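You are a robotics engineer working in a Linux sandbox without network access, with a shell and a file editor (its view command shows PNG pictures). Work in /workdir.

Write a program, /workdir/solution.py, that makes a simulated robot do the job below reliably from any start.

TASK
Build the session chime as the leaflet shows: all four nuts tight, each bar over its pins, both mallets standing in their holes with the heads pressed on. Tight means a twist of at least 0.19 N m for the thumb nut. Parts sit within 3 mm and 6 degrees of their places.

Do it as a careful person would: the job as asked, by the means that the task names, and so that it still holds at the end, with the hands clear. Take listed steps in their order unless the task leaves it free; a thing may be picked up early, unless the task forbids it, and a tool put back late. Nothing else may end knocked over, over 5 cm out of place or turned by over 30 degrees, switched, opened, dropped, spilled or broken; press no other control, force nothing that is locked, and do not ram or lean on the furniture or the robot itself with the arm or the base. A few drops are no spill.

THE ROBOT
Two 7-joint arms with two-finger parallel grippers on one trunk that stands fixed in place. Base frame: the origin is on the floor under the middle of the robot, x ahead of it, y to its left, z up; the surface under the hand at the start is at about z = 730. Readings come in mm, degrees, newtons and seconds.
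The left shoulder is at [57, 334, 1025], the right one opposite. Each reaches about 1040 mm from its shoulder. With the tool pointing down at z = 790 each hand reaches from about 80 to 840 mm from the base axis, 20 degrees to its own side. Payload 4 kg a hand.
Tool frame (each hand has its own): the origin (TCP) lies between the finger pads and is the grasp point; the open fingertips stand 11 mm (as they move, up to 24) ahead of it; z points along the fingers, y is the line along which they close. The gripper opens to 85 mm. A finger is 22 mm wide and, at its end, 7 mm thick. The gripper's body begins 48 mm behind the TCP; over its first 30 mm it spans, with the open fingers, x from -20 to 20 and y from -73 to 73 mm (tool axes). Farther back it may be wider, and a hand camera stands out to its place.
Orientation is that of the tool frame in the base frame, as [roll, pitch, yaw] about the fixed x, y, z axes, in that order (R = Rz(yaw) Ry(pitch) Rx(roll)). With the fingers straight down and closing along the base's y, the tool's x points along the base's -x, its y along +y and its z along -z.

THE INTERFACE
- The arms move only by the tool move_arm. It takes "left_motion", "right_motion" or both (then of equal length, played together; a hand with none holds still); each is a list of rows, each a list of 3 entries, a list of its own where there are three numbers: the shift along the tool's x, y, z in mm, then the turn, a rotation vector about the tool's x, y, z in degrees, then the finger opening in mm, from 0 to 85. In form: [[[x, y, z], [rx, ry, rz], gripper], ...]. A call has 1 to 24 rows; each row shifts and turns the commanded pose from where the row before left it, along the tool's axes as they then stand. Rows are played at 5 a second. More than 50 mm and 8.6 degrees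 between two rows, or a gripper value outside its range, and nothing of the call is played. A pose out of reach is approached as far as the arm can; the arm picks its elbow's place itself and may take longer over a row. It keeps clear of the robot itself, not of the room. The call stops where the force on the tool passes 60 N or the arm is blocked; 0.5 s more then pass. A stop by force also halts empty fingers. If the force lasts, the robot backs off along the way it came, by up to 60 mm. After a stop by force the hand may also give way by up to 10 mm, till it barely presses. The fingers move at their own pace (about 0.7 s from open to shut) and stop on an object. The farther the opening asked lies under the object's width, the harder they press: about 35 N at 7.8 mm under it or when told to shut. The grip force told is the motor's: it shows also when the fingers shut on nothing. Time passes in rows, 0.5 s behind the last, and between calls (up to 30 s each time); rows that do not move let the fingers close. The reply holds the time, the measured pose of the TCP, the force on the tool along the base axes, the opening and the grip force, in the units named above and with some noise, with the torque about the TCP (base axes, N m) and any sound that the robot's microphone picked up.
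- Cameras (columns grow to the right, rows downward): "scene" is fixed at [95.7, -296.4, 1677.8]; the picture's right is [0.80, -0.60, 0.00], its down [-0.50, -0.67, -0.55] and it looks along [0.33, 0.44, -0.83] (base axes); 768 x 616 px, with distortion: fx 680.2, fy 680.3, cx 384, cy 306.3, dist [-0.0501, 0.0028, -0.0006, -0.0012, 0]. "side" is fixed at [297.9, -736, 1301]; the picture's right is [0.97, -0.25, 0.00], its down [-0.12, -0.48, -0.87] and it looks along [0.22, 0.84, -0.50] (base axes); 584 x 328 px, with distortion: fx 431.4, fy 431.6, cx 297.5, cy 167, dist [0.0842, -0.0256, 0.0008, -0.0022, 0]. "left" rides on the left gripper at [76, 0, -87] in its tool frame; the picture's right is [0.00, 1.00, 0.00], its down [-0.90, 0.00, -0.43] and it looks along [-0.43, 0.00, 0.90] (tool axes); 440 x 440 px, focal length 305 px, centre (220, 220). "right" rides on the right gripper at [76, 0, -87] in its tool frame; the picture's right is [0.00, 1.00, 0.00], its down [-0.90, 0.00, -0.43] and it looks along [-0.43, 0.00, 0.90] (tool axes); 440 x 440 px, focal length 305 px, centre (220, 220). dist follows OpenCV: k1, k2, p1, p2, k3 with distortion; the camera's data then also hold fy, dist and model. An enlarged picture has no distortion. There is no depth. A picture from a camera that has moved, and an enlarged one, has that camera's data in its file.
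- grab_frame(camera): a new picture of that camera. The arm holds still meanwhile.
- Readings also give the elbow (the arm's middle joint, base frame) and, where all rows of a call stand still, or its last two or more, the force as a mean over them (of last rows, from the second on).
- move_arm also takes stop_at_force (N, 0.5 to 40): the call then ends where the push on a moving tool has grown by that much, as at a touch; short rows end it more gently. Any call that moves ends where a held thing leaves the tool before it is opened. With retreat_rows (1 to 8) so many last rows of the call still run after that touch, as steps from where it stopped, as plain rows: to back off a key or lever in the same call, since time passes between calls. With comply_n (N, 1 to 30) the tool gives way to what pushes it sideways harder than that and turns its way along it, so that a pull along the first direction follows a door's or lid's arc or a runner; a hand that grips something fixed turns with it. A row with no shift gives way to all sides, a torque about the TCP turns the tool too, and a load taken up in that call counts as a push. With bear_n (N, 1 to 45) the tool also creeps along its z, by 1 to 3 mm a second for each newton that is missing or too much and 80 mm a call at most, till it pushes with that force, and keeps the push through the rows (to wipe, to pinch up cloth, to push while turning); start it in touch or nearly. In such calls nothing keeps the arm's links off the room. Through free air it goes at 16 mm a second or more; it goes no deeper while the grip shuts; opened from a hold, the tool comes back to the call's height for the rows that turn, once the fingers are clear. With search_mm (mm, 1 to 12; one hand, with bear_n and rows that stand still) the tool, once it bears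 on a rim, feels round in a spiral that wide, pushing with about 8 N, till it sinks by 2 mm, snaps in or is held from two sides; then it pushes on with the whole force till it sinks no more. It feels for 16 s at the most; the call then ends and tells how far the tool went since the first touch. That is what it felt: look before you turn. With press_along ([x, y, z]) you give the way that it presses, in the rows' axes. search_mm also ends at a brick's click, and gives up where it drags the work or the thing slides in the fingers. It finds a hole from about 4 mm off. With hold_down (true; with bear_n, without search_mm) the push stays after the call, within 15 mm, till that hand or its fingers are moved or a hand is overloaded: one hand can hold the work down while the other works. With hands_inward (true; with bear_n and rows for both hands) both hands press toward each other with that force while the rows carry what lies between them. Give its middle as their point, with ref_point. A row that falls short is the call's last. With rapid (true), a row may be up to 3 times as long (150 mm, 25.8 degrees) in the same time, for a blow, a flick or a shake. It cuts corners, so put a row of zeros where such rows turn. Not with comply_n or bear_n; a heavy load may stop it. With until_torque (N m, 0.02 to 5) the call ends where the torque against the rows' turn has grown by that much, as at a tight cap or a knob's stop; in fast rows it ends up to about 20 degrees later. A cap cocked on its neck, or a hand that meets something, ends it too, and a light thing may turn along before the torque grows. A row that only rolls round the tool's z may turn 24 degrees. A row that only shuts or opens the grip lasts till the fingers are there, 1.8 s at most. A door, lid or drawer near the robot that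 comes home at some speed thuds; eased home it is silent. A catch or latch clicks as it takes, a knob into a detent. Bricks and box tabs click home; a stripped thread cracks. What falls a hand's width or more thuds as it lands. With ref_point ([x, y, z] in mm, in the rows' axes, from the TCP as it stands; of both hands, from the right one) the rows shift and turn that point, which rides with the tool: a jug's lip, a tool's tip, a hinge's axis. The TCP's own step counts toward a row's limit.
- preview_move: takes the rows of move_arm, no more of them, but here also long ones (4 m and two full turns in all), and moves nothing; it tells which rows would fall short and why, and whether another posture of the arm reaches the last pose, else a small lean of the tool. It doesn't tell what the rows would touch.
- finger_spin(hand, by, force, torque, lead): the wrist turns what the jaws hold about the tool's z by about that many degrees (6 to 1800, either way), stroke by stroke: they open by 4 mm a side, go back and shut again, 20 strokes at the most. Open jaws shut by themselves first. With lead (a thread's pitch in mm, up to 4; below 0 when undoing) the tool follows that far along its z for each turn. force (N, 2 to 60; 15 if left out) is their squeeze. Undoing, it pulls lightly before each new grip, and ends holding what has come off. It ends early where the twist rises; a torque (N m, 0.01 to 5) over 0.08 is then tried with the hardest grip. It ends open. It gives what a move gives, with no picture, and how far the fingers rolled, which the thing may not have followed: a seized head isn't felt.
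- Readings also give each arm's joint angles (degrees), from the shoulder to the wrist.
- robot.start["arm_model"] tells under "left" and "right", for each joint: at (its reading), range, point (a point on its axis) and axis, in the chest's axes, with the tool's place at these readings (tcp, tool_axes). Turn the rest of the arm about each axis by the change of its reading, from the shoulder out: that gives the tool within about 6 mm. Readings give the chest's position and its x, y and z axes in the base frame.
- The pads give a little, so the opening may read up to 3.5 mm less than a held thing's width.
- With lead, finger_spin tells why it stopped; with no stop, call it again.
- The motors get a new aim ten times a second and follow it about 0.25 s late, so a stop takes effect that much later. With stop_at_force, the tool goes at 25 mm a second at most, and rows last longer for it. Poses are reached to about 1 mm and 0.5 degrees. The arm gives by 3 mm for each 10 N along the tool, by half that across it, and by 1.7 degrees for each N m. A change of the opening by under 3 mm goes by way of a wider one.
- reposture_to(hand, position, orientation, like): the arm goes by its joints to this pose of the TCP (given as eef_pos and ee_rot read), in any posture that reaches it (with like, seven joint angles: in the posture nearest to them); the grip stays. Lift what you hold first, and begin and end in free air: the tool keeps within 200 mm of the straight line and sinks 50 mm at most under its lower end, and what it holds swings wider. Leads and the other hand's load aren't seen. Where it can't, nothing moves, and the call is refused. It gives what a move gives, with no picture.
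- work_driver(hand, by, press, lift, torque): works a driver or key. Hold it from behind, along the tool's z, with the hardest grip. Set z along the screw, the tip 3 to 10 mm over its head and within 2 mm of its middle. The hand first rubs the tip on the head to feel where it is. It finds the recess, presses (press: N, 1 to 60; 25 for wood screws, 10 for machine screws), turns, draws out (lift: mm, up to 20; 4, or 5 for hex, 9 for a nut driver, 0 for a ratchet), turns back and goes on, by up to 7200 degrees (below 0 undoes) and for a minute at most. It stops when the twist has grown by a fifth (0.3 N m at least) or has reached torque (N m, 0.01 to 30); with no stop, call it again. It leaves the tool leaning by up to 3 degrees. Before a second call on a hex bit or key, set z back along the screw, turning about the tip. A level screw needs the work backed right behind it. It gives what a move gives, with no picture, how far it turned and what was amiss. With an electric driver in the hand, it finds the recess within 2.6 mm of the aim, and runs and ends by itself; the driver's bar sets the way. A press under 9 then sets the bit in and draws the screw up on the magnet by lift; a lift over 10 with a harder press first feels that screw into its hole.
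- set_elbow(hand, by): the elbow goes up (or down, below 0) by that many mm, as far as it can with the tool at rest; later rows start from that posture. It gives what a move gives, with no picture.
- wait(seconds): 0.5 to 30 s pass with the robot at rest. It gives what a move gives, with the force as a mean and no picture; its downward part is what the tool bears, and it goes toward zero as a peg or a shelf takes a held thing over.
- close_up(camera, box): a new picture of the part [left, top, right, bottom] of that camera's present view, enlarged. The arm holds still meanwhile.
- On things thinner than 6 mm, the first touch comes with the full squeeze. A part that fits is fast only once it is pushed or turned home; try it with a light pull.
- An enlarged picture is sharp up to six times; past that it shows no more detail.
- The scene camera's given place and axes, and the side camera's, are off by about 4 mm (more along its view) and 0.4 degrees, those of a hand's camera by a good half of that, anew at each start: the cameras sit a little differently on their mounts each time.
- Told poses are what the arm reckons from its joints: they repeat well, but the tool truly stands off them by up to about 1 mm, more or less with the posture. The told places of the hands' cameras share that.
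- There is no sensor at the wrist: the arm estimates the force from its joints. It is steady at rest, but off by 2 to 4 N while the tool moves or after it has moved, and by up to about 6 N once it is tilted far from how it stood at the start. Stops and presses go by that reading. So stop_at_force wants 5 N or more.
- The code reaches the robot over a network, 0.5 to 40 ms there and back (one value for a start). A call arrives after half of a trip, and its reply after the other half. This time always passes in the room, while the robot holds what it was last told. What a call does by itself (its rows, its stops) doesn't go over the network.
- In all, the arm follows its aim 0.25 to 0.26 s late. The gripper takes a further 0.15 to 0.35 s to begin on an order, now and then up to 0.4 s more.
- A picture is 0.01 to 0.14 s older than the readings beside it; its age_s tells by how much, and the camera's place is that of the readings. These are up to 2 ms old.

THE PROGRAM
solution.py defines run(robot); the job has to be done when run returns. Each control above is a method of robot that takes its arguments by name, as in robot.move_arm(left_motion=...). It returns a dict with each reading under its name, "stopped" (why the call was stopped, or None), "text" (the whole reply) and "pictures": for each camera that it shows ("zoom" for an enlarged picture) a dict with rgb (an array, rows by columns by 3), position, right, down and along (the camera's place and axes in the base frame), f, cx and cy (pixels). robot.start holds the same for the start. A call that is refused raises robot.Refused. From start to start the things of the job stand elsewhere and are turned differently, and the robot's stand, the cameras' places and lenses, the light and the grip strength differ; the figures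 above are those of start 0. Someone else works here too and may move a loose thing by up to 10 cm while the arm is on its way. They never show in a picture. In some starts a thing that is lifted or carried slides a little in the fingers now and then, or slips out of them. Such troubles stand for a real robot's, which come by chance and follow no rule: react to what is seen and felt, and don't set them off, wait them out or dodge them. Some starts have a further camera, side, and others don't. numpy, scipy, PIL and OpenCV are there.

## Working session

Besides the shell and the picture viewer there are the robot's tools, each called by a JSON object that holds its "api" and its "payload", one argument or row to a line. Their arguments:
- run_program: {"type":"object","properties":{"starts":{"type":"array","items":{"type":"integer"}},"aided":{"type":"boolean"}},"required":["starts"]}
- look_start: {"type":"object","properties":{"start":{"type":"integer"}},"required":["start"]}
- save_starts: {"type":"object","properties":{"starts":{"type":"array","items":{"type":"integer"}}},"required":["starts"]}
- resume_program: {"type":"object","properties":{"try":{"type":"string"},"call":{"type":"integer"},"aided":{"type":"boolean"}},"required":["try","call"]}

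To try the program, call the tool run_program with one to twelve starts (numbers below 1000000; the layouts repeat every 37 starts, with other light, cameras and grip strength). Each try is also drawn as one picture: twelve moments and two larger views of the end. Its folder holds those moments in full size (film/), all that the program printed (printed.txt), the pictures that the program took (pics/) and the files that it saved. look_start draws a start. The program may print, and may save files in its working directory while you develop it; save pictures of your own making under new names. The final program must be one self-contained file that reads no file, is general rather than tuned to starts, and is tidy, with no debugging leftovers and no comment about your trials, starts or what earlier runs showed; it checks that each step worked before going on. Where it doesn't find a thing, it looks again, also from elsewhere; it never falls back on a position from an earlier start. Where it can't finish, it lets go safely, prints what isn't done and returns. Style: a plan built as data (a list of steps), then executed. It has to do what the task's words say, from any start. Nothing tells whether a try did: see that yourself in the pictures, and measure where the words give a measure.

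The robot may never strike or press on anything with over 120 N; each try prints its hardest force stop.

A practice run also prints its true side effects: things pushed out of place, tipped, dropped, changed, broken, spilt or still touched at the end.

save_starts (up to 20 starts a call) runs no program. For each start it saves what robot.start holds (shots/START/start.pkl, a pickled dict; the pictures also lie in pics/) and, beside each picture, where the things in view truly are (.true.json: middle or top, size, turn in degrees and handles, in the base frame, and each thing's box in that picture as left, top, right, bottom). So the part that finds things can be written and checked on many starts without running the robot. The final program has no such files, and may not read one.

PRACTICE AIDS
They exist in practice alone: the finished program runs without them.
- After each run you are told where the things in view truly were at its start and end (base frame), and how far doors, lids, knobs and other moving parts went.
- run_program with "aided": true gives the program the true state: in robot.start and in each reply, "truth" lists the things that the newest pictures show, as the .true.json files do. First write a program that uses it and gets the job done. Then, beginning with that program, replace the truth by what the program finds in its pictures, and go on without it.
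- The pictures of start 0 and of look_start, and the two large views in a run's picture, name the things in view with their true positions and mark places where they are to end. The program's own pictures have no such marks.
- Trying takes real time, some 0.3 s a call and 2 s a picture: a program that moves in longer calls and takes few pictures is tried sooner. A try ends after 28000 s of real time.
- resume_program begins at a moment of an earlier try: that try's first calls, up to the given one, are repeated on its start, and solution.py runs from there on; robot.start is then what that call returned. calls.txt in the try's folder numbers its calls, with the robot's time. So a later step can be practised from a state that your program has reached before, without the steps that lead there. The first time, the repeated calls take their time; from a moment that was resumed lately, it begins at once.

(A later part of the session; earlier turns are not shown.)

```bash
cd /workdir && cat src/b_vision.py src/c_parts.py
```

```text
# ---------------------------------------------------------------- pictures

# Lightness, and two axes of hue that count more than it does.
CONTRASTS = np.float32([[0.333, 0.333, 0.333], [0.816, -0.816, 0], [0.471, 0.471, -0.943]])


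class View:
    """One picture of a hand's camera, with what is needed to measure in it."""

    def __init__(self, picture, arm):
        self.picture, self.rgb, self.arm = picture, picture["rgb"], arm
        self.f, self.centre = picture["f"], vec(picture["cx"], picture["cy"]) - 0.5
        self.tool = frame(arm.position, camera_frame(picture)[:3, :3] @ arm.told_mount[:3, :3].T)
        self.told, self.opening = self.tool @ arm.told_mount, arm.width
        self.tone = np.log(self.rgb.astype(np.float32) + 14)
        self.slopes = {}
        self.masks = {}

    @property
    def camera(self):
        return self.told @ self.arm.mount_error

    def project(self, points, camera=None):
        seen = apply(inv(self.camera if camera is None else camera), points)
        return self.centre + self.f * seen[..., :2] / np.maximum(seen[..., 2:], 5)

    def rays(self, pixels):
        flat_rays = (np.asarray(pixels, float) - self.centre) / self.f
        return np.concatenate([flat_rays, np.ones_like(flat_rays[..., :1])], -1) @ self.camera[:3, :3].T

    def on_level(self, pixels, z):
        rays, eye = self.rays(pixels), self.camera[:3, 3]
        return eye + rays * (z - eye[2]) / np.minimum(rays[..., 2:], -1e-3)

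    def scale(self, point):
        """Pixels to a millimetre at that point."""
        return self.f / max(apply(inv(self.camera), point)[2], 20)

    def clear(self):
        """Where the picture is not covered by the hand's own fingers."""
        if "hand" not in self.masks:
            mask = np.ones(self.rgb.shape[:2], np.uint8)
            for solid in finger_solids(self.opening):
                self.blank(mask, apply(self.tool, solid))
            mask[:2], mask[-2:], mask[:, :2], mask[:, -2:] = 0, 0, 0, 0
            self.masks["hand"] = mask
        return self.masks["hand"]

    def free_of(self, blocks):
        """Where the picture shows none of the blocks."""
        mask = np.ones(self.rgb.shape[:2], np.uint8)
        for points in block_corners(blocks, 1.5):
            self.blank(mask, points)
        return mask

    def blank(self, mask, points):
        hull = cv2.convexHull(np.clip(self.project(points), -9000, 9000).astype(np.int32))
        cv2.fillConvexPoly(mask, hull, 0)

    def sees(self, pixels):
        return sample(self.clear(), pixels, cv2.INTER_NEAREST) > 0

    def edge_strength(self, pixels, normals, signs, blur):
        """How sharply the colour steps across each pixel along its normal.

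        Where signs is 1, only a step to a lighter tone counts.
        """
        blur = round(blur, 1)
        if blur not in self.slopes:
            smooth = cv2.GaussianBlur(self.tone @ CONTRASTS.T, (0, 0), blur)
            self.slopes[blur] = [cv2.Sobel(smooth, cv2.CV_32F, *order, scale=0.32 * np.hypot(blur, 0.9))
                                 for order in ((1, 0), (0, 1))]
        gx, gy = (sample(slope, pixels) for slope in self.slopes[blur])
        nx, ny = normals[..., :1], normals[..., 1:]
        across, along = gx * nx + gy * ny, gy * nx - gx * ny
        size = lambda g: np.sqrt(np.einsum("...k,...k->...", g, g))
        strength = np.maximum(size(across) - 0.7 * size(along), 0)
        return strength * ((signs == 0) | (across[..., 0] > 0))


def sample(image, pixels, way=cv2.INTER_LINEAR):
    pixels = np.asarray(pixels, np.float32)
    shape, count = pixels.shape[:-1], pixels.size // 2
    grid = np.zeros((count // 1024 + 1, 1024, 2), np.float32)
    grid.reshape(-1, 2)[:count] = pixels.reshape(-1, 2)
    values = cv2.remap(image, grid, None, way, borderMode=cv2.BORDER_CONSTANT)
    return values.reshape(-1, *image.shape[2:])[:count].reshape(shape + image.shape[2:])


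def finger_solids(opening):
    """Convex pieces, a little oversize, that enclose the gripper as its camera sees it."""
    tip, half = fingertip(opening), opening / 2
    solids = [corners((-22, 22), (-45, 45), (-70, -44))]
    for side in (-1, 1):
        y = lambda *values: [side * (half + v) for v in values]
        solids.append(corners((-12, 12), y(-1, 8), (tip + 1.5, tip - 40)))
        solids.append(corners((-9, 9), y(0, 16), (tip - 6, tip - 45)))
        solids.append(np.vstack([corners((-15, 15), y(0, 27), (tip - 37, tip - 58)),
                                 corners((-21, 21), (side * 8, side * 75), (-50, -70))]))
    return solids


# ---------------------------------------------------------------- edge models
# A model is a function of the eye's place in the part's frame. It returns the part's visible
# edges, one row for each sample: point, direction across the edge, sign and weight.

def edge_rows(points, across, sign, weight):
    rows = np.empty((len(points), 8))
    rows[:, :3], rows[:, 3:6], rows[:, 6], rows[:, 7] = points, across, sign, weight
    return rows


def line(a, b, sign=0, weight=1.0, gap=4.0):
    a, b = np.asarray(a, float), np.asarray(b, float)
    count = max(2, int(np.linalg.norm(b - a) / gap))
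    return edge_rows(a + np.outer((np.arange(count) + 0.5) / count, b - a), unit(b - a), sign, weight)


def ring(x, y, z, radius, sign=0, weight=1.0, count=20):
    """A level circle; with sign 1 it is darker inside, with -1 lighter."""
    t = (np.arange(count) + 0.5) * 2 * np.pi / count
    out = np.column_stack([np.cos(t), np.sin(t), 0 * t])
    return edge_rows(vec(x, y, z) + radius * out, np.cross(UP, out) * (sign or 1), abs(sign), weight)


def near_half(rows, eye):
    centre = rows[:, :3].mean(0)
    out = rows[:, :3] - centre
    return rows[((eye - rows[:, :3]) * out).sum(1) > 0.25 * np.linalg.norm(out[0]) * np.linalg.norm((eye - centre)[:2])]


def flanks(x, y, z0, z1, radius, eye, sign=0, weight=1.0, gap=2.0):
    """The two outline edges of an upright cylinder."""
    toward = (eye - (x, y, 0))[:2]
    distance = np.linalg.norm(toward)
    if distance < 3 * radius:
        return np.empty((0, 8))
    rows = []
    for side in (-1, 1):
        foot = vec(x, y, 0) + radius * direction(heading(toward) + side * np.degrees(np.arccos(radius / distance)))
        ends = (foot + z0 * UP, foot + z1 * UP)[::side]
        rows.append(line(*ends, sign, weight, gap))
    return np.vstack(rows)


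def outline(x0, x1, y0, y1, z, sign=0, weight=1.0, gap=4.0):
    points = [(x0, y0, z), (x1, y0, z), (x1, y1, z), (x0, y1, z)]
    return np.vstack([line(points[i], points[(i + 1) % 4], sign, weight, gap / (1 + i % 2)) for i in range(4)])


def skirt(x0, x1, y0, y1, z, eye, weight=0.5, gap=4.0):
    """The lower edges of those sides of a block that face the eye."""
    rows = outline(x0, x1, y0, y1, z, 0, weight, gap)
    out, sight = np.cross(rows[:, 3:6], UP), unit(eye - rows[:, :3])
    return rows[(out * sight).sum(1) > 0.12]


def slab(length, width, height, eye, weight=1.0):
    """The visible edges of a block; those round its top count most, unless it is seen from the side."""
    def from_above(y, depth):
        return lambda eye: np.vstack([outline(-length / 2, length / 2, -y, y, 0, weight=weight),
                                      skirt(-length / 2, length / 2, -y, y, -depth, eye, 0.3)])
    if eye[2] > 0.45 * abs(eye[1]):
        return from_above(width / 2, height)(eye)
    side = math.copysign(1, eye[1])
    return turned(from_above(height / 2, width), frame((0, side * width / 2, -height / 2), rot((-90 * side, 0, 0))))(eye)


def lathed(drums, rings):
    """The model of a turned part. drums: radius, bottom, top and the weight of the flanks."""
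    rings, (radii, bottoms, tops, _) = np.vstack(rings), np.array(drums, float).T

    def edges(eye):
        rows = np.vstack([rings] + [flanks(0, 0, low + 1, high - 1, radius, eye, 0, weight, max(1.5, (high - low) / 20))
                                    for radius, low, high, weight in drums])
        way = rows[:, None, :3] + unit(eye - rows[:, None, :3]) * vec(1.5, 3, 6, 9, 13, 18)[:, None]
        radius, z = np.hypot(way[..., :1], way[..., 1:2]), way[..., 2:]
        return rows[~((radius < radii - 0.2) & (z > bottoms) & (z < tops)).any((1, 2))]
    return edges


def turned(model, pose):
    """The model as seen from the frame in which it has that pose."""
    def edges(eye):
        rows = model(apply(inv(pose), eye)).copy()
        rows[:, :3], rows[:, 3:6] = apply(pose, rows[:, :3]), rows[:, 3:6] @ pose[:3, :3].T
        return rows
    return edges


# ---------------------------------------------------------------- fitting

def nudged(pose, change):
    return pose @ frame(change[:3], rot(change[3:]))


def visible_edges(view, model, pose, hidden=()):
    """The model's samples in the picture: rows, pixels and the normals there."""
    rows = model(apply(inv(pose), view.camera[:3, 3]))
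    points = apply(pose, rows[:, :3])
    pixels = view.project(points)
    tangents = unit(view.project(points + 0.2 * rows[:, 3:6] @ pose[:3, :3].T) - pixels)
    keep = view.sees(pixels) & (apply(inv(view.camera), points)[:, 2] > 20)
    if len(hidden) and keep.any():
        keep[keep] = ~shaded(points[keep], view.camera[:3, 3], hidden)
    return rows[keep], pixels[keep], np.column_stack([-tangents[keep, 1], tangents[keep, 0]])


def saturate(strength):
    return strength ** 2 / (strength ** 2 + 0.09 ** 2)


def pixel_motion(view, pose, points):
    """How the points' pixels move with each of the pose's six freedoms."""
    base = view.project(apply(pose, points))
    return np.stack([(view.project(apply(nudged(pose, 0.01 * e), points)) - base) / 0.01 for e in np.eye(6)], -1)


def sweep(views, model, pose, spans, step, hidden=()):
    """The best pose on a grid of shifts and turns; spans gives the reach of each freedom."""
    levers = np.sqrt((model(vec(0, 0, 1000))[:, :3] ** 2 @ (1 - np.eye(3))).max(0))
    steps = np.r_[step, step, step, np.degrees(step / levers)]
    grid = np.array(list(itertools.product(*[np.arange(-round(span / s), round(span / s) + 1) * s
                                             for span, s in zip(spans, steps)])))
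    total = np.zeros(len(grid))
    for view in views:
        rows, pixels, normals = visible_edges(view, model, pose, hidden)
        if len(rows) < 4:
            continue
        some = slice(None, None, max(1, min(len(rows) * len(grid) // 400000, len(rows) // 45)))
        rows, pixels, normals = rows[some], pixels[some], normals[some]
        motion = np.float32(pixel_motion(view, pose, rows[:, :3]).reshape(-1, 6).T)
        blur = np.clip(0.45 * step * view.scale(pose[:3, 3]), 0.8, 4)
        for first in range(0, len(grid), 2000):
            moved = np.float32(pixels) + (np.float32(grid[first:first + 2000]) @ motion).reshape(-1, len(rows), 2)
            strength = view.edge_strength(moved, np.float32(normals), rows[:, 6], blur)
            total[first:first + 2000] += saturate(strength) @ rows[:, 7] * some.step
    return nudged(pose, grid[np.argmax(total)])


def edge_offsets(view, rows, pixels, normals, reach):
    """How far along its normal the picture's edge lies from each sample, and how clear it is."""
    steps = np.arange(-np.ceil(2 * reach) - 1, np.ceil(2 * reach) + 2) / 2
    tangents = np.column_stack([normals[:, 1], -normals[:, 0]])
    spots = pixels[:, None] + steps[:, None] * normals[:, None]
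    profile = sum(view.edge_strength(spots + k * tangents[:, None], normals[:, None], rows[:, 6:7], 0.9)
                  for k in (-1, 0, 1)) / 3
    left, middle, right = profile[:, :-2], profile[:, 1:-1], profile[:, 2:]
    merit = np.sqrt(middle) * (middle >= left) * (middle > right) * np.exp(-(steps[1:-1] / reach) ** 2)
    best = (np.arange(len(rows)), merit.argmax(1))
    bend = np.minimum(left[best] - 2 * middle[best] + right[best], -1e-9)
    offsets = steps[1:-1][best[1]] + np.clip(0.25 * (left[best] - right[best]) / bend, -0.3, 0.3)
    return offsets, saturate(middle[best]) * (merit[best] > 0)


def refine(views, model, pose, loose, reach=1.5, hidden=(), start=None, rounds=6):
    """Moves the pose, from the start if one is given, till the model's edges lie on those in the pictures.

    loose tells how far each freedom may plausibly be off. Returns the pose and the share
    of the visible edges that were found where the model has them.
    """
    loose, share = np.maximum(np.asarray(loose, float), 1e-4), 0.0
    lead = np.eye(4) if start is None else inv(pose) @ start
    change = np.r_[lead[:3, 3], rotvec(lead[:3, :3])]
    for width in reach * vec(1, 1, 0.6, 0.4, 0.3, 0.3)[::6 // rounds]:
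        H, g = np.diag(loose ** -2), -change * loose ** -2
        found = count = 0.0
        for view in views:
            now = nudged(pose, change)
            rows, pixels, normals = visible_edges(view, model, now, hidden)
            if len(rows) < 4:
                continue
            span = max(1.6, width * view.scale(now[:3, 3]))
            offsets, clarity = edge_offsets(view, rows, pixels, normals, span)
            J = np.einsum("nak,na->nk", pixel_motion(view, now, rows[:, :3]), normals)
            weights = rows[:, 7] * clarity / (1 + (offsets / (0.5 * span)) ** 2)
            H, g = H + (J.T * weights) @ J, g + (J.T * weights) @ offsets
            found += (rows[:, 7] * clarity * (np.abs(offsets) < 0.7 * span)).sum()
            count += rows[:, 7].sum()
        change += np.linalg.solve(H, g)
        share = found / max(count, 25)
    return nudged(pose, change), share


def fit(views, model, pose, spans, step, loose, hidden=()):
    return refine(views, model, pose, loose, 1.5 * step, hidden, sweep(views, model, pose, spans, step, hidden))


# ---------------------------------------------------------------- the kit
# Each part's frame lies in the middle of its top face, x along its length.

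TABLE, RACK_HEIGHT, STAND_HEIGHT, STICK_FOOT = 730.0, 14.0, 31.0, 6.0
BOX_HEIGHT, STUD_HEIGHT, HOLE_DEPTH = 36.0, 20.0, 24.0
STUDS = [(x, side * y) for side in (1, -1) for x, y in ((-164.3, 43.4), (127.2, 27.8))]
MALLET_HOLES = [(168.4, 30.0), (168.4, -30.0)]
RAIL_HEIGHT, RAIL_HOLE, FELT, PIN_PITCH, PIN_HEIGHT = 12.0, 146.0, 1.5, 36.0, 15.0
BAR_HEIGHT, BAR_HOLE = 6.0, 0.2765
NUT_HEIGHT, HEAD_HEIGHT, STICK_LENGTH, TENON = 15.0, 22.0, 147.0, 12.0
LEAFLET_WIDTH, LEAFLET_HEIGHT, LEAFLET_LEAN = 420.6, 300.0, 30.0
PAD_OPENING = 40.0
TABLE_TOP = block((150, 1300), (-1000, 1000), (TABLE - 40, TABLE))
WALLS = np.vstack([block((-300, 1300), side * vec(HAND_ROOM, 1000), (0, 2000)) for side in (-1, 1)])


def stud_edges(x, y, eye, lowest=2.0):
    return np.vstack([ring(x, y, STUD_HEIGHT, 2.0, count=14), flanks(x, y, lowest, STUD_HEIGHT - 2, 3.05, eye)])


def box_edges(eye):
    rim = outline(-186.2, 186.2, -61.7, 61.7, -0.5, weight=0.6)
    far = (np.cross(rim[:, 3:6], UP) * (eye - rim[:, :3])).sum(1) < 0
    rim[~far, 7] = 0.15
    rows = [rim, outline(-144.2, 106.9, -15.9, 15.9, 0, weight=0.1),
            skirt(-186.2, 186.2, -61.7, 61.7, 0.5 - BOX_HEIGHT, eye, 0.15)]
    rows += [ring(x, y, 0, 6.7, 1, count=28) for x, y in MALLET_HOLES]
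    return np.vstack(rows + [stud_edges(x, y, eye) for x, y in STUDS])


def rail_edges(eye):
    rows, rise = [slab(320, 19.8, RAIL_HEIGHT, eye, 0.7)], unit(eye[1:])[1]
    pins = PIN_PITCH * np.arange(-3, 4)
    if rise > 0.3:
        rows += [outline(-124, 124, -5, 5, FELT, 1)] + [ring(x, 0, 0, 3.4, 1) for x in (-RAIL_HOLE, RAIL_HOLE)]
        rows += [near_half(ring(x, 0, FELT, 2.5, count=12), eye) for x in pins]
    if rise > -0.6:
        lowest = 3 - 12 * min(rise, 0)
        rows += [ring(x, 0, PIN_HEIGHT + 0.3, 1.2, weight=0.6, count=10) for x in pins]
        rows += [flanks(x, 0, lowest, 11, 2.5, eye, gap=2 if rise > 0.3 else 1) for x in pins]
    return np.vstack(rows)


def bar_edges(length):
    def edges(eye):
        rise = unit(eye[1:])[1]
        holes = [ring(side * BAR_HOLE * length, 0, -BAR_HEIGHT * (rise < 0), 3.25, 1) for side in (-1, 1) if abs(rise) > 0.3]
        return np.vstack([slab(length, 22, BAR_HEIGHT, eye)] + holes)
    return edges


nut_edges = lathed([(12.5, -10, 0, 0.5), (7.25, -NUT_HEIGHT, -9, 0.5)],
                   [ring(0, 0, 0, 11.8, count=36), ring(0, 0, 0, 3.3, 1, 1.5), ring(0, 0, -10, 12.5, 0, 0.6, 36),
                    ring(0, 0, -NUT_HEIGHT, 7.25, count=24), ring(0, 0, -NUT_HEIGHT, 4.1, 0, 0.7)])
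head_edges = lathed([(11.8, -17, 0, 0), (13.3, -13, -5, 0.6), (9, -HEAD_HEIGHT, 0, 0)],
                    [ring(0, 0, 0, 11.8, count=36), ring(0, 0, -15.3, 12.85, 0, 0.6, 36),
                     ring(0, 0, -HEAD_HEIGHT, 9, count=36), ring(0, 0, -HEAD_HEIGHT, 3.3, 1)])
stick_edges = lathed([(3, -TENON, -2, 1), (4.45, -74.4, -TENON, 1), (5.45, -STICK_LENGTH, -74.4, 1)],
                     [ring(0, 0, 0, 2.0, count=14), ring(0, 0, -TENON, 4.45, weight=0.5),
                      ring(0, 0, -74.4, 5.45, count=24), ring(0, 0, -STICK_LENGTH, 5.0, count=24)])


def leaflet_edges(eye):
    """The leaflet's frame lies in the middle of its lower edge; it leans toward x."""
    side, top = vec(0, LEAFLET_WIDTH / 2, 0), rot((0, LEAFLET_LEAN, 0)) @ UP * 0.8 * LEAFLET_HEIGHT
    return np.vstack([line(-side, side), line(-side, top - side), line(side, top + side)])


def pad_edges(eye):
    """The light side faces of the finger pads, in the tool's frame, at PAD_OPENING."""
    rows = []
    for side in (-1, 1):
        rows += [line((11, side * y, -13), (11, side * y, 18), gap=1.5) for y in (21.68, 26.64)]
        rows += [line((11, side * 22, z), (11, side * 26.3, z), gap=0.6) for z in (-14.15, 19.7)]
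    return np.vstack(rows)


# Colours are lightness, redness and yellowness as seen against the table's. A colour test
# gives about 1 for the part and 0 for the table.

def coloured(*colour):
    size = lambda c: np.linalg.norm(c * vec(0.12, 1, 1), axis=-1)
    return lambda seen: 1 - size(seen - vec(*colour)) / size(vec(*colour))


def walnut(seen):
    tint = cv2.GaussianBlur(seen, (0, 0), 2) @ vec(0, 1.5, -1)
    return np.minimum(tint / 0.13, 3 - tint / 0.13) * (seen[..., 1] > -0.06)


def black(seen):
    return seen[..., 0] / -1.1


def felt_on_wood(seen):
    dark_line = cv2.morphologyEx(seen[..., 0], cv2.MORPH_BLACKHAT, np.ones((11, 11), np.uint8))
    return np.minimum(dark_line / 0.8, cv2.dilate(seen[..., 2], np.ones((7, 7), np.uint8)) / 0.14)


def paper(seen):
    return np.maximum(coloured(0.2, -0.1, -0.22)(seen), (0.3 * seen[..., 0] - seen[..., 2]) / 0.25)


beech = coloured(0.15, 0.1, 0.18)


def brass(seen):
    return np.maximum(coloured(0.2, 0.07, 0.57)(seen), seen[..., 0] / 0.6)


class Kind:
    """A sort of part: its looks, its bulk and how it is gripped.

    The pads centre on the waist and the fingertips reach to the depth; both count from the top.
    The mouths are the points underneath that have to meet their pins or holes.
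    It counts as seen where the share of its edges that a picture shows is at least sure.
    """

    def __init__(self, name, edges, size, colour, sure, waist=0.0, depth=0.0, grip=None, holes=0.0, upper=()):
        self.name, self.edges, self.colour, self.sure = name, edges, colour, sure
        self.waist, self.depth = waist, depth
        self.length, self.width, self.height = size
        self.grip = grip or self.width
        self.round = self.length == self.width
        x, y = self.length / 2, self.width / 2
        self.solid = np.vstack([block((-x, x), (-y, y), (-self.height, 0)), *upper])
        self.corners = block_corners(self.solid[:1])[0]
        self.mouths = corners((-holes, holes), (0,), (-self.height,))
        band = min(waist, depth - waist)
        self.band, self.flanks = 2 * band, corners((0,), (-self.grip / 2, self.grip / 2), np.linspace(-band, band, 25) - waist)


BAR_COLOURS = {"red": (-0.28, 0.81, 0.32), "orange": (-0.2, 0.51, 1.03), "yellow": (0.08, 0.04, 0.94),
               "green": (-0.46, -0.86, 0.06), "blue": (-0.26, -0.49, -1.07), "purple": (-0.09, 0.28, -0.66),
               "pink": (0.24, 0.39, -0.19)}
BARS = [Kind(f"{name} bar", bar_edges(150 - 7 * i), (150 - 7 * i, 22, BAR_HEIGHT), coloured(*colour), 0.6, 3, 6,
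             holes=BAR_HOLE * (150 - 7 * i))
        for i, (name, colour) in enumerate(BAR_COLOURS.items())]
BOX = Kind("box", box_edges, (372.4, 123.4, BOX_HEIGHT), walnut, 0.3,
           upper=[block((x - 3, x + 3), (y - 3, y + 3), (0, STUD_HEIGHT)) for x, y in STUDS])
RAIL = Kind("rail", rail_edges, (320, 20, RAIL_HEIGHT), felt_on_wood, 0.62, 4.75, 9.5, holes=RAIL_HOLE,
            upper=[block((x - 2.5, x + 2.5), (-2.5, 2.5), (0, PIN_HEIGHT)) for x in PIN_PITCH * np.arange(-3, 4)])
NUT = Kind("nut", nut_edges, (25, 25, NUT_HEIGHT), brass, 0.5, 5, 11)
STICK = Kind("stick", stick_edges, (11, 11, STICK_LENGTH), black, 0.5, 26, 44, 8.7)
HEAD = Kind("head", head_edges, (26.6, 26.6, HEAD_HEIGHT), coloured(0.3, -0.1, -0.24), 0.33, 9, 18)
KIT = {RAIL: 2, NUT: 4, **dict.fromkeys(BARS, 1), STICK: 2, HEAD: 2}


class Part:
    def __init__(self, kind, pose, strayed=False):
        self.kind, self.pose, self.strayed = kind, pose, strayed

    @property
    def solid(self):
        return posed(self.pose, self.kind.solid)

    @property
    def middle(self):
        return apply(self.pose, (0, 0, -self.kind.height / 2))

    @property
    def on_table(self):
        """Whether it lies the right way up on the table itself."""
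        return self.pose[2, 2] > 0.99 and self.pose[2, 3] < TABLE + self.kind.height + 3

    @property
    def floor(self):
        """The lowest that the fingertips may go beside it."""
        lowest = apply(self.pose, self.kind.corners)[:, 2].min()
        return TABLE if lowest < TABLE + (RACK_HEIGHT + 3 if self.kind in BARS else 2) else lowest


# ---------------------------------------------------------------- the hand camera's mount

def traced(view, model, pose):
    """The model's edge points, with the pixels, normals and weights that the picture gives for them."""
    rows, pixels, normals = visible_edges(view, model, pose)
    span = max(1.6, 0.4 * view.scale(apply(pose, rows[:, :3].mean(0))))
    offsets, clarity = edge_offsets(view, rows, pixels, normals, span)
    weights = rows[:, 7] * clarity / (1 + (2 * offsets / span) ** 2)
    return rows[:, :3], pixels + offsets[:, None] * normals, normals, np.sqrt(weights)


def fit_mount(arm, pad_view, box_views, box):
    """Corrects the camera's mount by the pads and by pairs of a view and the box's pose in it.

    Returns the box's pose that agrees with them all.
    """
    pad_view.masks["hand"] = np.pad(np.ones((434, 434), np.uint8), 3)
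    pads, _ = fit([pad_view], pad_edges, pad_view.tool, (5, 5, 5, 0, 0, 0), 0.5, (3, 3, 3, 0.3, 0.3, 0.3))
    sights = [(pad_view, traced(pad_view, pad_edges, pads))]
    sights += [(view, traced(view, box_edges, pose)) for view, pose in box_views]
    # The unknowns: the mount, the box, and for each picture how far the arm stood off its reading.
    loose = np.array([[2.5] * 3 + [0.25] * 3, [20, 20, 1.5, 0.02, 0.02, 5], [0.1] * 3 + [0.01] * 3]
                     + [[0.3] * 3 + [0.05] * 3] * len(box_views))

    def misfit(unknowns):
        mount, shift, *wobbles = unknowns.reshape(-1, 6) * loose
        errors = [unknowns]
        for (view, (points, pixels, normals, weights)), wobble in zip(sights, wobbles):
            points = apply(view.tool if view is pad_view else nudged(box, shift), points)
            seen = view.project(points, nudged(view.told, mount + wobble))
            errors.append(weights * ((seen - pixels) * normals).sum(1))
        return np.concatenate(errors)

    mount, shift = (optimize.least_squares(misfit, np.zeros(loose.size), method="lm").x.reshape(-1, 6) * loose)[:2]
    arm.mount_error = nudged(np.eye(4), mount)
    return nudged(box, shift)


def supports(parts):
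    """The rack under the bars and the stand round the sticks."""
    blocks = [NOTHING]
    for part in parts:
        if part.kind in BARS and part.pose[2, 3] > TABLE + RACK_HEIGHT:
            for x in BAR_HOLE * part.kind.length * vec(-1, 1):
                blocks.append(posed(part.pose, block((x - 7, x + 7), (-44, 44), (-BAR_HEIGHT - RACK_HEIGHT, -BAR_HEIGHT))))
                blocks.append(posed(part.pose, block((x - 2.5, x + 2.5), (-2.5, 2.5), (-BAR_HEIGHT, 3))))
    sticks = [part.pose[:3, 3] for part in parts if part.kind is STICK]
    for a, b in zip(sticks, sticks[::-1]):
        blocks.append(posed(flat(*a[:2], TABLE, heading(b - a)), block((-27, 27), (-26, 26), (0, STAND_HEIGHT))))
    return np.vstack(blocks)
```

```bash
cd /workdir && cat src/d_find.py src/e_plan.py
```

```text
# ---------------------------------------------------------------- finding things

WORK_AREA = (180, 1100, -620, 700)
CELL = 2.0
OPPONENT = np.array([[1 / 3, 1 / 3, 1 / 3], [1, -1, 0], [0.5, 0.5, -1]], np.float32)


def table_tone(view):
    points = corners(np.arange(220, 950, 8), np.arange(-520, 520, 8), (TABLE,))
    pixels = view.project(points)
    tones = sample(view.tone, pixels)[view.sees(pixels)]
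    return np.median(tones if len(tones) > 50 else view.tone.reshape(-1, 3), axis=0)


class Chart:
    """A top view of one level, fused from several pictures; the ignored blocks look like table in it."""

    def __init__(self, views, area, level, ignored=NOTHING):
        x, y = np.meshgrid(np.arange(*area[:2], CELL), np.arange(*area[2:], CELL))
        self.points, self.origin = np.dstack([x, y, 0 * x + level]), vec(area[0], area[2])
        layers = []
        for view in views:
            pixels = view.project(self.points)
            colour = (sample(view.tone, pixels) - table_tone(view)) @ OPPONENT.T
            colour *= sample(view.free_of(ignored), pixels)[..., None]
            layers.append(np.where(view.sees(pixels)[..., None], colour, np.inf).astype(np.float32))
        layers = np.array(layers)
        layers.sort(axis=0)
        count = np.isfinite(layers).sum(0)
        middle = [np.take_along_axis(layers, np.maximum(count - k, 0)[None] // 2, 0)[0] for k in (0, 1)]
        self.seen = count[..., 0] > 0
        self.colour = cv2.GaussianBlur(np.where(count > 0, (middle[0] + middle[1]) / 2, 0), (0, 0), 0.7)
        light, red, yellow = np.moveaxis(self.colour, -1, 0)
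        busy = cv2.blur(np.abs(light - cv2.blur(light, (7, 7))), (5, 5))
        self.odd = (np.hypot(1.5 * red, yellow - 0.14 * light) > 0.17) | (light < -0.95) | (busy > 0.09)

    def bare_round(self, point, radius):
        """The share of bare table on a circle."""
        circle = apply(frame(point), ring(0, 0, 0, radius)[:, :3])
        return sample(np.float32(self.seen & ~self.odd), (circle[:, :2] - self.origin) / CELL).mean()

    def cover(self, mask, points, margin=0.0):
        """Marks the cells within the margin of the points' outline."""
        hull = cv2.convexHull(np.round((points[:, :2] - self.origin) / CELL).astype(np.int32))
        cv2.fillConvexPoly(mask, hull, 1)
        cv2.polylines(mask, [hull], True, 1, max(1, int(2 * margin / CELL)))

    def patches(self, test, length, width, yaws, sides, count):
        """Where an oblong that passes the colour test stands out against its sides: pairs of contrast and pose."""
        like, reach = np.float32(np.clip(test(self.colour), 0, 1)), np.hypot(length, width) // (2 * CELL) + 1
        x, y = np.meshgrid(*[np.arange(-reach, reach + 1) * CELL] * 2)
        best, turn = np.zeros(like.shape, np.float32), np.zeros(like.shape)
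        for yaw in yaws:
            c, s, _ = direction(yaw)
            inside = np.float32((abs(c * x + s * y) < length / 2) & (abs(c * y - s * x) < width / 2))
            mean = cv2.filter2D(like, -1, inside / inside.sum(), borderType=cv2.BORDER_CONSTANT)
            beside = [np.roll(mean, np.round(-1.25 * width / CELL * direction(yaw + side)[:2]).astype(int), (1, 0))
                      for side in sides]
            contrast = mean - np.max(beside, axis=0)
            turn[contrast > best] = yaw
            best = np.maximum(best, contrast)
        places = []
        while len(places) < count and best.max() > 0.04:
            cell = np.unravel_index(best.argmax(), best.shape)
            places.append((float(best[cell]), flat(*self.points[cell], turn[cell])))
            offset = np.abs(apply(inv(places[-1][1]), self.points))
            best[(offset[..., 0] < max(0.6 * length, 20)) & (offset[..., 1] < max(0.6 * width, 20))] = 0
        return places

    def proposals(self, kind, count):
        if kind.round:
            return self.patches(kind.colour, 0.8 * kind.width, 0.8 * kind.width, [0], range(0, 360, 45), count)
        length, width, step = {RAIL: (248, 9, 2), BOX: (372, 123, 5)}.get(kind, (kind.length, kind.width, 7.5))
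        return self.patches(kind.colour, length, width, np.arange(0, 180, step), (-90, 90), count)


def views_of(views, point, count=4):
    """The pictures that show the point largest."""
    showing = [view for view in views if view.sees(view.project(point[None]))[0]]
    return sorted(showing, key=lambda view: -view.scale(point))[:count]


def match(views, part, reach, step=1.0, hidden=()):
    """Fits a part whose height and tilt are known, within reach of its pose."""
    kind, standing = part.kind, part.kind.round and abs(part.pose[2, 2]) > 0.97
    level = flat(*part.middle, heading(part.pose[:, 0]))
    attitude = inv(level) @ part.pose
    turn = 0 if standing else min(np.degrees(2 * reach / max(kind.length, kind.height)), 15)
    level, share = fit(views, turned(kind.edges, attitude), level, (reach, reach, 0, 0, 0, turn), step,
                       (reach, reach, 0.25, 0, 0, turn), hidden)
    return level @ attitude, share


def resting_heights(kind):
    """The heights at which the top of such a part may be found."""
    raised = [STICK_FOOT] if kind is STICK else [0, RACK_HEIGHT] if kind in BARS else [0]
    return [TABLE + kind.height + height for height in raised]


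def find_box(views):
    """The box's pose; which end is which is left open."""
    fits = []
    for _, place in Chart(views, WORK_AREA, TABLE + BOX_HEIGHT).proposals(BOX, 2):
        for flip in (0, 180):
            near = views_of(views, place[:3, 3], 5)
            pose = sweep(near, box_edges, place @ flat(0, 0, 0, flip), (60, 28, 0, 0, 0, 8), 4)
            fits.append(match(near, Part(BOX, pose), 8, 2))
    return max(fits, key=lambda fit: fit[1], default=(None, 0))


def find_parts(views, area, wanted, taken):
    """Looks for as many parts of each kind as are wanted, except inside the blocks that are taken."""
    low = Chart(views, area, TABLE + 15)
    sightings = []
    for kind, count in wanted.items():
        chart = Chart(views, area, TABLE + STAND_HEIGHT + 4) if kind is STICK else low
        for contrast, place in chart.proposals(kind, count + (1 if kind in BARS else 12 if kind is STICK else 6)):
            near = views_of(views, place[:3, 3])
            stand = posed(flat(*place[:2, 3], TABLE), block((-20, 20), (-20, 20), (0, STAND_HEIGHT * (kind is STICK))))
            reach, step = (12, 2) if kind is RAIL else (6, 1.5)
            fits = [match(near, Part(kind, flat(*place[:2, 3], top, heading(place[:, 0]))), reach, step, stand)
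                    for top in resting_heights(kind)]
            pose, share = max(fits, key=lambda fit: fit[1])
            alone = 0.6 + 0.4 * low.bare_round(pose[:3, 3], 29) if kind in (NUT, HEAD) else 1
            sightings.append((share * alone * contrast ** 0.3, Part(kind, pose)))
    parts = []
    for merit, part in sorted(sightings, key=lambda sighting: -sighting[0]):
        others = np.vstack([taken] + [other.solid for other in parts])
        missing = wanted[part.kind] - sum(other.kind is part.kind for other in parts)
        if merit > 0.3 and missing and gap(posed(part.pose, block((-4, 4), (-4, 4), (-20, 20))), others) > 0:
            parts.append(part)
            part.merit = merit  # dev
    find_parts.all = sightings  # dev
    return parts, low


def glimpses(views, area, kind, ignored):
    """Places, the likeliest first, where a part may lie outside the ignored blocks."""
    places = []
    for level in TABLE + vec(8, 24, 42, 58):
        chart = Chart(views, area, level, ignored)
        places += chart.proposals(kind, 6 if kind.round else 2)
        if kind is STICK:
            places += chart.patches(black, 70, 10, np.arange(0, 180, 10), (-90, 90), 4)
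        if kind is RAIL:
            places += chart.patches(beech, 320, 14, np.arange(0, 180, 2), (-90, 90), 2)
    chosen = []
    for contrast, place in sorted(places, key=lambda pair: -pair[0]):
        apart = [np.abs((inv(place) @ other)[:3, 3]) for other in chosen]
        if on_bench(place[:3, 3]) and not any(x < 12 + kind.length / 6 and y < 12 and z < 20 for x, y, z in apart):
            chosen.append(place)
    return chosen


def on_bench(point):
    return point[0] > 215 and abs(point[1]) < HAND_ROOM - 70


def attitudes(kind):
    """The ways in which a fallen part may lie, as poses round the middle of what was glimpsed; and the spans to search."""
    middle = frame((0, 0, kind.height * (0.75 if kind is STICK else 0.5)))
    if kind is STICK:
        turns, spans = [(0, 0), *itertools.product((45, 60, 75, 90, 105, 120), (0, 180))], (14, 6, 14, 0, 7, 7)
    elif kind.round:
        turns, spans = [(0, 0), (180, 0), *itertools.product((45, 90), range(0, 360, 20))], (6, 6, 12, 0, 0, 0)
    elif kind is RAIL:
        turns, spans = itertools.product((0, -7, 7), (0, -35, 35, -90, 90, -120, 120)), (18, 6, 12, 0, 3.5, 2)
    else:
        turns, spans = itertools.product((0, -14, 14, -28, 28), (0, -30, 30, -60, 60, 90)), (12, 6, 12, 0, 7, 5)
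    if kind.round:
        return [frame(R=rot((0, 0, yaw)) @ rot((0, tilt, 0))) @ middle for tilt, yaw in turns], spans
    return [frame(R=rot((0, pitch, 0)) @ rot((roll, 0, 0))) @ middle for pitch, roll in turns], spans


def locate(views, kind, place, solids):
    """The part as it lies, any way up, near the place; and the share of its edges found."""
    (poses, spans), starts = attitudes(kind), []
    step = 2 if kind in (NUT, HEAD) else 3
    for attitude in poses:
        model = turned(kind.edges, attitude)
        level = sweep(views, model, place, spans, step, solids)
        starts.append((refine(views, model, level, (5, 5, 5, 15, 15, 15), 1.5 * step, solids, rounds=3), attitude))
    poses = [level @ attitude for (level, _), attitude in sorted(starts, key=lambda start: -start[0][1])[:4]]
    if kind is RAIL:
        poses = [pose @ frame((pins * PIN_PITCH, 0, 0)) for pose in poses[:3] for pins in range(-2, 3)]
    return max((trace_part(views, kind, pose, solids) for pose in poses), key=lambda fit: fit[1])


def trace_part(views, kind, pose, solids):
    """Fits a fallen part in all its freedoms."""
    pose, share = refine(views, kind.edges, pose, (3, 3, 3, 8, 8, 0 if kind.round else 3), 2.5, solids)
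    part = Part(kind, pose, strayed=True)
    if kind in (NUT, HEAD) and abs(pose[2, 2]) > 0.985:
        pose = frame(part.middle, rot((0, 0 if pose[2, 2] > 0 else 180, 0))) @ frame((0, 0, kind.height / 2))
    part.pose, share = refine(views, kind.edges, pose, (2, 2, 2, 0, 0, 0), 1.5, solids)
    return part, share * lies_free(part, solids)


def lies_free(part, solids):
    """Whether the part rests on something and does not stick in it."""
    solids, core = np.vstack([solids, TABLE_TOP]), part.solid[:1]
    core[:, 3:6] *= 0.3
    return gap(part.solid, solids) < 5 and gap(core, solids) > -1


def find_leaflet(views, chart):
    half, fits = LEAFLET_WIDTH / 2, []
    for _, place in chart.patches(paper, LEAFLET_WIDTH, 40, range(81, 100, 3), [90], 7):
        guess = flat(*apply(place, (0, 20, 0))[:2], TABLE + 4, heading(place[:, 0]) - 90)
        pose = sweep(views, leaflet_edges, guess, (25, 35, 0, 0, 0, 3), 3)
        fits.append(refine(views, leaflet_edges, pose, (5, 5, 1, 0, 0, 2), 4))
    pose, share = max(fits, key=lambda fit: fit[1], default=(None, 0))
    if share < 0.5:
        return NOTHING
    board = block((0, 5), (-half, half), (0, LEAFLET_HEIGHT))
    foot = block((0, 200), (-half, half), (-4, 6))
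    return np.vstack([posed(pose @ frame(R=rot((0, LEAFLET_LEAN, 0))), board), posed(pose, foot)])


def find_clutter(views, chart, known):
    """Blocks round whatever is neither table nor known, and the points of bare table."""
    odd = chart.odd & chart.seen
    explained = np.zeros(odd.shape, np.uint8)
    for points in block_corners(known):
        tall = points[:, 2].max() > TABLE + 200
        seen = [view.on_level(view.project(points), chart.points[0, 0, 2]) for view in views] if tall else []
        for outline_points in [points] + [np.clip(shadow, -3000, 3000) for shadow in seen]:
            chart.cover(explained, outline_points, 16)
    clutter = ndimage.binary_closing(odd, np.ones((3, 3))) & (explained == 0) & (chart.points[..., 0] > 290)
    clutter = ndimage.binary_opening(clutter, np.ones((8, 8)))
    labels, count = ndimage.label(clutter)
    large = np.bincount(labels.ravel()) * CELL ** 2 > 110 ** 2
    blocks, tile = [NOTHING], 16
    for i, k in itertools.product(range(0, odd.shape[0], tile), range(0, odd.shape[1], tile)):
        here = labels[i:i + tile, k:k + tile]
        if here.any():
            points = chart.points[i:i + tile, k:k + tile][here > 0]
            low, high = points.min(0) - 3, points.max(0) + 3
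            blocks.append(block((low[0], high[0]), (low[1], high[1]), (TABLE, TABLE + (330 if large[here.max()] else 105))))
    free = chart.seen & ~ndimage.binary_opening(odd & (explained == 0), np.ones((5, 5)))
    return np.vstack(blocks), chart.points[ndimage.distance_transform_edt(np.pad(free, 1))[1:-1, 1:-1] * CELL > 45]


# ---------------------------------------------------------------- grips

TILTS = (5, 9, 13, 17, 22, 28, 34, 40, 46, 52, 58)
TWIST_LIMIT, LIFT, LOOK_OVER, PULL = 140.0, 30.0, 60.0, 65.0


@functools.lru_cache(None)
def hand_solid(opening):
    """The fingertips (the first two blocks), and a little oversize the gripper, camera and wrist."""
    tip, half, knuckle = fingertip(opening), opening / 2, 67 + 0.11 * opening
    fingers = [block(xs, side * (half + vec(0, thickness)), tip - vec(*zs))
               for xs, thickness, zs in (((-11, 11), 7, (0, 9)), ((-11, 11), 14, (9, 38)), ((-16, 16), 33, (35, 56)))
               for side in (-1, 1)]
    return np.vstack(fingers + [block((-21, 21), (-knuckle, knuckle), (-90, min(tip - 54, -42))),
                                block((-42, 42), (-45, 45), (-250, -96)), block((-59, -28), (-24, 24), (-128, -82)),
                                block((40, 104), (-23, 23), (-134, -78)), block((36, 90), (-49, 49), (-180, -138)),
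                                block((-54, 54), (-54, 54), (-365, -250))])


class Grip:
    """A way to take hold of a part: held is the part's pose in the tool's frame once it is gripped."""

    def __init__(self, arm, part, R, offset):
        kind, self.arm, self.part = part.kind, arm, part
        jaws = R[:, 1] @ part.pose[:3, :3]
        turn = wrap(heading(jaws) - 90, 180)
        self.skew, self.roll = 0.0 if kind.round else abs(turn), math.degrees(math.asin(abs(jaws[2])))
        spare = 18 if kind.round else 9 if self.skew < 1 else 16
        self.opening = round((kind.grip + 14 * math.sin(math.radians(self.skew))) / math.cos(math.radians(self.skew)) + spare)
        # Closing turns a part that lies askew till it is flat against the pads.
        grasped = part.pose @ flat(offset, 0, 0, turn)
        tip, asides = fingertip(kind.grip), vec(0, -3, 3, -6, 6, -8, 8, -10, 10, -12, 12)
        places = apply(grasped, (0, 0, -kind.waist)) + (kind.depth - kind.waist - tip) * R[:, 2] + np.outer(asides, R[:, 0])
        lowest = places[:, 2] + (block_corners(hand_solid(kind.grip)[:2]) @ R[2]).min()
        places += np.outer(np.maximum(part.floor + 1.2 - lowest, 0) / R[2, 2], R[:, 2])
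        flanks = (apply(grasped, kind.flanks) - places[:, None]) @ R
        covered = (np.abs(flanks[..., 0]) < 11) & (flanks[..., 2] < tip + 0.01)
        bites = covered.reshape(len(places), 2, -1).mean(2).min(1) * kind.band
        best = np.argmax(np.minimum(bites, 8) - 0.15 * np.abs(asides))
        self.bite, self.tool = bites[best], frame(places[best], R)
        self.held = inv(self.tool) @ grasped @ frame((-offset, 0, 0))
        self.relative = inv(part.pose) @ self.tool

    def cost(self):
        """What speaks against the grip, apart from its tilt and its surroundings."""
        lifted, looking = shifted(self.tool, LIFT * UP), backed(self.tool, self.part.kind.depth + LOOK_OVER)
        if self.bite < (3.6 if self.part.kind in BARS and self.part.on_table else 2.8) or self.skew > 25 or not within_range(self.arm, self.tool, lifted, looking):
            return np.inf
        return 1.5 * self.roll + 0.4 * self.skew + 3 * max(0, 5 - self.bite) + posture_cost(self.arm, self.tool)


def posture_cost(arm, tool):
    posture = arm.posture(tool)
    return (0.12 * max(0, abs(posture.twist) - 45) + 0.25 * max(0, posture.stretch - ARM_SPAN + 25)
            + 0.2 * max(0, abs(posture.elbow[1]) - ELBOW_ROOM + 60) + 0.03 * max(0, -arm.side * tool[1, 3]))


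def within_range(arm, *tools):
    return all(arm.reaches(tool) for tool in tools) and abs(arm.twist(tools[0])) < TWIST_LIMIT


def approaches(arm, part):
    """The tool's rotations and offsets along the part that are worth trying, each with a first cost."""
    kind, azimuth = part.kind, arm.azimuth(part.middle)
    line = part.pose[:3, 2 if kind.round else 0]
    ways = [azimuth + aside for aside in range(0, 360, 20)]
    if abs(line[2]) < 0.97:
        ways += [heading(line), heading(-line)]
    level_jaws = [tool_rotation(toward, lean(toward, tilt)) for toward in ways for tilt in TILTS]
    rotations = []
    for z in [-UP] + [R[:, 2] for R in level_jaws]:
        y = unit(np.cross(z, unit(line * (0, 0, 1)) if abs(line[2]) > 0.997 else line))
        rotations += [np.column_stack([np.cross(y, z) * side, y * side, z]) for side in (-1, 1) if y.any()]
    if abs(line[2]) > 0.997:
        rotations += [tool_rotation(azimuth + yaw) for yaw in range(-135, 136, 15)]
        rotations += [R @ rot((0, 0, turn)) for R in level_jaws if kind.round for turn in range(-160, 180, 20) if turn]
    if kind in BARS and part.on_table:
        rotations += [R @ rot((0, 0, skew)) for R in rotations for skew in (-22, -11, 11, 22)]
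        rotations += [R for R in level_jaws if abs(R[:, 1] @ line) < 0.43]
    offsets = (0,) if kind.round else (0, -35, 35, -70, 70) if kind is RAIL else (0, -12, 12, -26, 26)
    tilts = angle_between(np.array(rotations)[:, :, 2], -UP)
    return [(0.5 * tilt + abs(offset) * (0.15 if kind is RAIL else 0.3), R, offset)
            for R, tilt in zip(rotations, tilts)
            if abs(R[:, 1] @ part.pose[:3, 2]) < 0.36 and arm.reaches(frame(part.middle, R), -25 - offsets[-1])
            for offset in offsets]


def pullings(arm, part):
    """Ways to pull a part over the table with the shut fingertips: each is a cost and the tool's first and last pose.

    Fingertips that press on top of the part shift it. Hooked behind one end of a bar, they turn it toward the arm.
    """
    kind, azimuth, hand = part.kind, arm.azimuth(part.middle), hand_solid(0)
    across = abs(part.pose[:3, 0] @ direction(azimuth + 90))
    spots = [(0, False)] + [(share * kind.length, False) for share in (-0.41, -0.17, 0.17, 0.41) if not kind.round]
    spots += [(share * kind.length, True) for share in (-0.3, 0.3) if kind in BARS and across > 0.4]
    for (offset, hooked), aside, tilt in itertools.product(spots, (0, -10, 10, -20, 20, -30, 30, -45, 45, -70, 70), (0, *TILTS)):
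        toward, point = azimuth + aside, apply(part.pose, (offset, 0, hooked * (1.5 - kind.height)))
        while hooked and gap(posed(touching(point, toward, tilt), hand), part.solid) < 5:
            point = point + 3 * direction(toward)
        first = touching(point, toward, tilt)
        if within_range(arm, first, shifted(first, LIFT * UP)) and gap(posed(first, hand), part.solid[1:]) > 1:
            for pull in [-PULL * direction(toward + veer) for veer in ([0] if hooked else [0, -40, 40])]:
                last = touching(point + pull, toward, 0.85 * tilt)
                gain = (apply(part.pose, (offset, 0, 0)) + pull - part.middle) @ direction(azimuth)
                if within_range(arm, last, shifted(last, LIFT * UP)):
                    yield 0.3 * tilt + 0.2 * abs(aside) + gain - 60 * hooked * across, first, last


def touching(point, toward, tilt):
    """The tool's pose that sets the lowest edge of the shut fingertips on the point."""
    R = tool_rotation(toward, lean(toward, tilt))
    return frame(point - lowest_tip(R), R)


def lowest_tip(R):
    """The lowest point of the shut fingers, from the TCP."""
    tips = block_corners(posed(frame(R=R), hand_solid(0)[:2])).reshape(-1, 3)
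    return tips[tips[:, 2] < tips[:, 2].min() + 0.5].mean(0)


def laying(kind, held, upright):
    """The tool's pose that puts the held part on the table, at the origin, upright or on its side; or None."""
    level = tool_rotation(0)
    axis = level @ held[:3, 2]
    top = axis if upright else unit(UP - axis * axis[2])
    if not top.any():
        return None
    turn = swing(top, UP)
    for slack in (0, 8, 16)[:1 if not kind.round else 3 if upright else 2]:
        tool = frame(R=rot(turn - unit(turn) * min(slack, np.linalg.norm(turn))) @ level)
        part = tool @ held
        tilt = math.hypot(*part[:2, 2])
        bottom = (min(part[2, 3], apply(part, (0, 0, -kind.height))[2]) - kind.width / 2 * tilt * (0.6 if upright else 1)
                  if kind.round else apply(part, kind.corners)[:, 2].min())
        hand = block_corners(posed(tool, hand_solid(kind.grip + 12)))[..., 2].min(1)
        floor = min(bottom, hand[:2].min())
        if bottom - floor < 5 and hand[2:].min() - floor > 3 and hand[4:].min() - floor > 8:
            return shifted(tool, vec(*-apply(part, (0, 0, -kind.height / 2))[:2], TABLE - floor))
    return None


def room(tool, opening, obstacles, standoffs=(0, 25, 60)):
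    """The hand's least distance from the obstacles on its way in along its axis."""
    hand = hand_solid(opening)
    return min(min(gap(posed(backed(tool, standoff), hand), obstacles, 10) for standoff in standoffs),
               gap(posed(tool, hand[4:]), TABLE_TOP, 10))


def cheapest(options, extra_cost):
    """The option with the least cost, and that cost. The extra part of it is worked out only as far as it can matter."""
    best, least = None, np.inf
    for cost, option in sorted(options, key=lambda pair: pair[0]):
        if cost >= least:
            break
        total = cost + extra_cost(option, least - cost)
        if total < least:
            best, least = option, total
    return best, least


def crowding(distance, least=0.3):
    return np.inf if distance < least else 1.5 * max(0, 8 - distance)


def placing(arm, kind, held, goal, rise, obstacles):
    """The best of the part's equivalent poses at the goal for this hold, and its cost."""
    options = []
    for turn in range(0, 360, 15 if kind.round else 180):
        pose = goal @ flat(0, 0, 0, turn)
        tool = pose @ inv(held)
        if within_range(arm, tool, shifted(tool, rise * UP), backed(tool, kind.depth + LOOK_OVER)):
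            options.append((posture_cost(arm, tool) + 0.01 * abs(arm.twist(tool)), pose))
    return cheapest(options, lambda pose, _: 0.5 * crowding(room(pose @ inv(held), kind.grip + 5, obstacles), -1))


def aimed(arm, point, distance, yaw, tilt):
    """The tool's pose that shows the point a little above the middle of the hand camera's picture."""
    R = tool_rotation(yaw, tilt)
    camera = frame(R=R) @ arm.told_mount
    return frame(point - distance * camera[:3, :3] @ unit(vec(0, -0.17, 1)) - camera[:3, 3], R)


def raised(arm, tool, height):
    """The pose at that height, moved toward the shoulder or away from it as far as the arm's range asks."""
    tool = frame((*tool[:2, 3], max(height, tool[2, 3])), tool[:3, :3])
    for _ in range(60):
        posture = arm.posture(tool)
        outward = -1 if posture.stretch > ARM_SPAN else int(posture.cramped())
        if not outward:
            break
        tool = shifted(tool, 5 * outward * direction(arm.azimuth(apply(tool, (0, 0, -WRIST_TO_TCP)))))
    return tool


def safe_way(arm, goal, leaving, solid, obstacles):
    """Goals that lead up, across and down to the goal, as low as clears the obstacles; and by how much.

    The hand has the first of the two shapes on the way up, and the second from there on.
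    """
    start, best = arm.aim, (None, -np.inf)
    clearance = lambda poses, shape, enough: min(gap(posed(pose, shape), obstacles, enough) for pose in poses)
    for rise in (0, 15, 30, 50, 75, 105, 140, 180, 230):
        height = max(start[2, 3], goal[2, 3]) + rise
        up, over = raised(arm, start, height), raised(arm, goal, height)
        ends = min(clearance(arm.path(start, up, 20), leaving, 6), clearance(arm.path(over, goal, 20), solid, 6))
        middle = vec(470, np.clip((up[1, 3] + over[1, 3]) / 2, -250, 250), height)
        for turning in ([], [frame(middle, tool_rotation(yaw_and_tilt(end[:3, :3])[0])) for end in (up, over)]):
            goals = [up] + turning + [over]
            across = [up] + [pose for a, b in zip(goals, goals[1:]) for pose in arm.path(a, b, 20)]
            if not all(arm.posture(pose).passable() for pose in across[1:]):
                continue
            margin = min(clearance(across, solid, 16), 16 + 4 * min(ends - 2, 0))
            if margin >= 16:
                return goals + [goal], margin
            if margin > best[1] + 1:
                best = goals + [goal], margin
    return best
```

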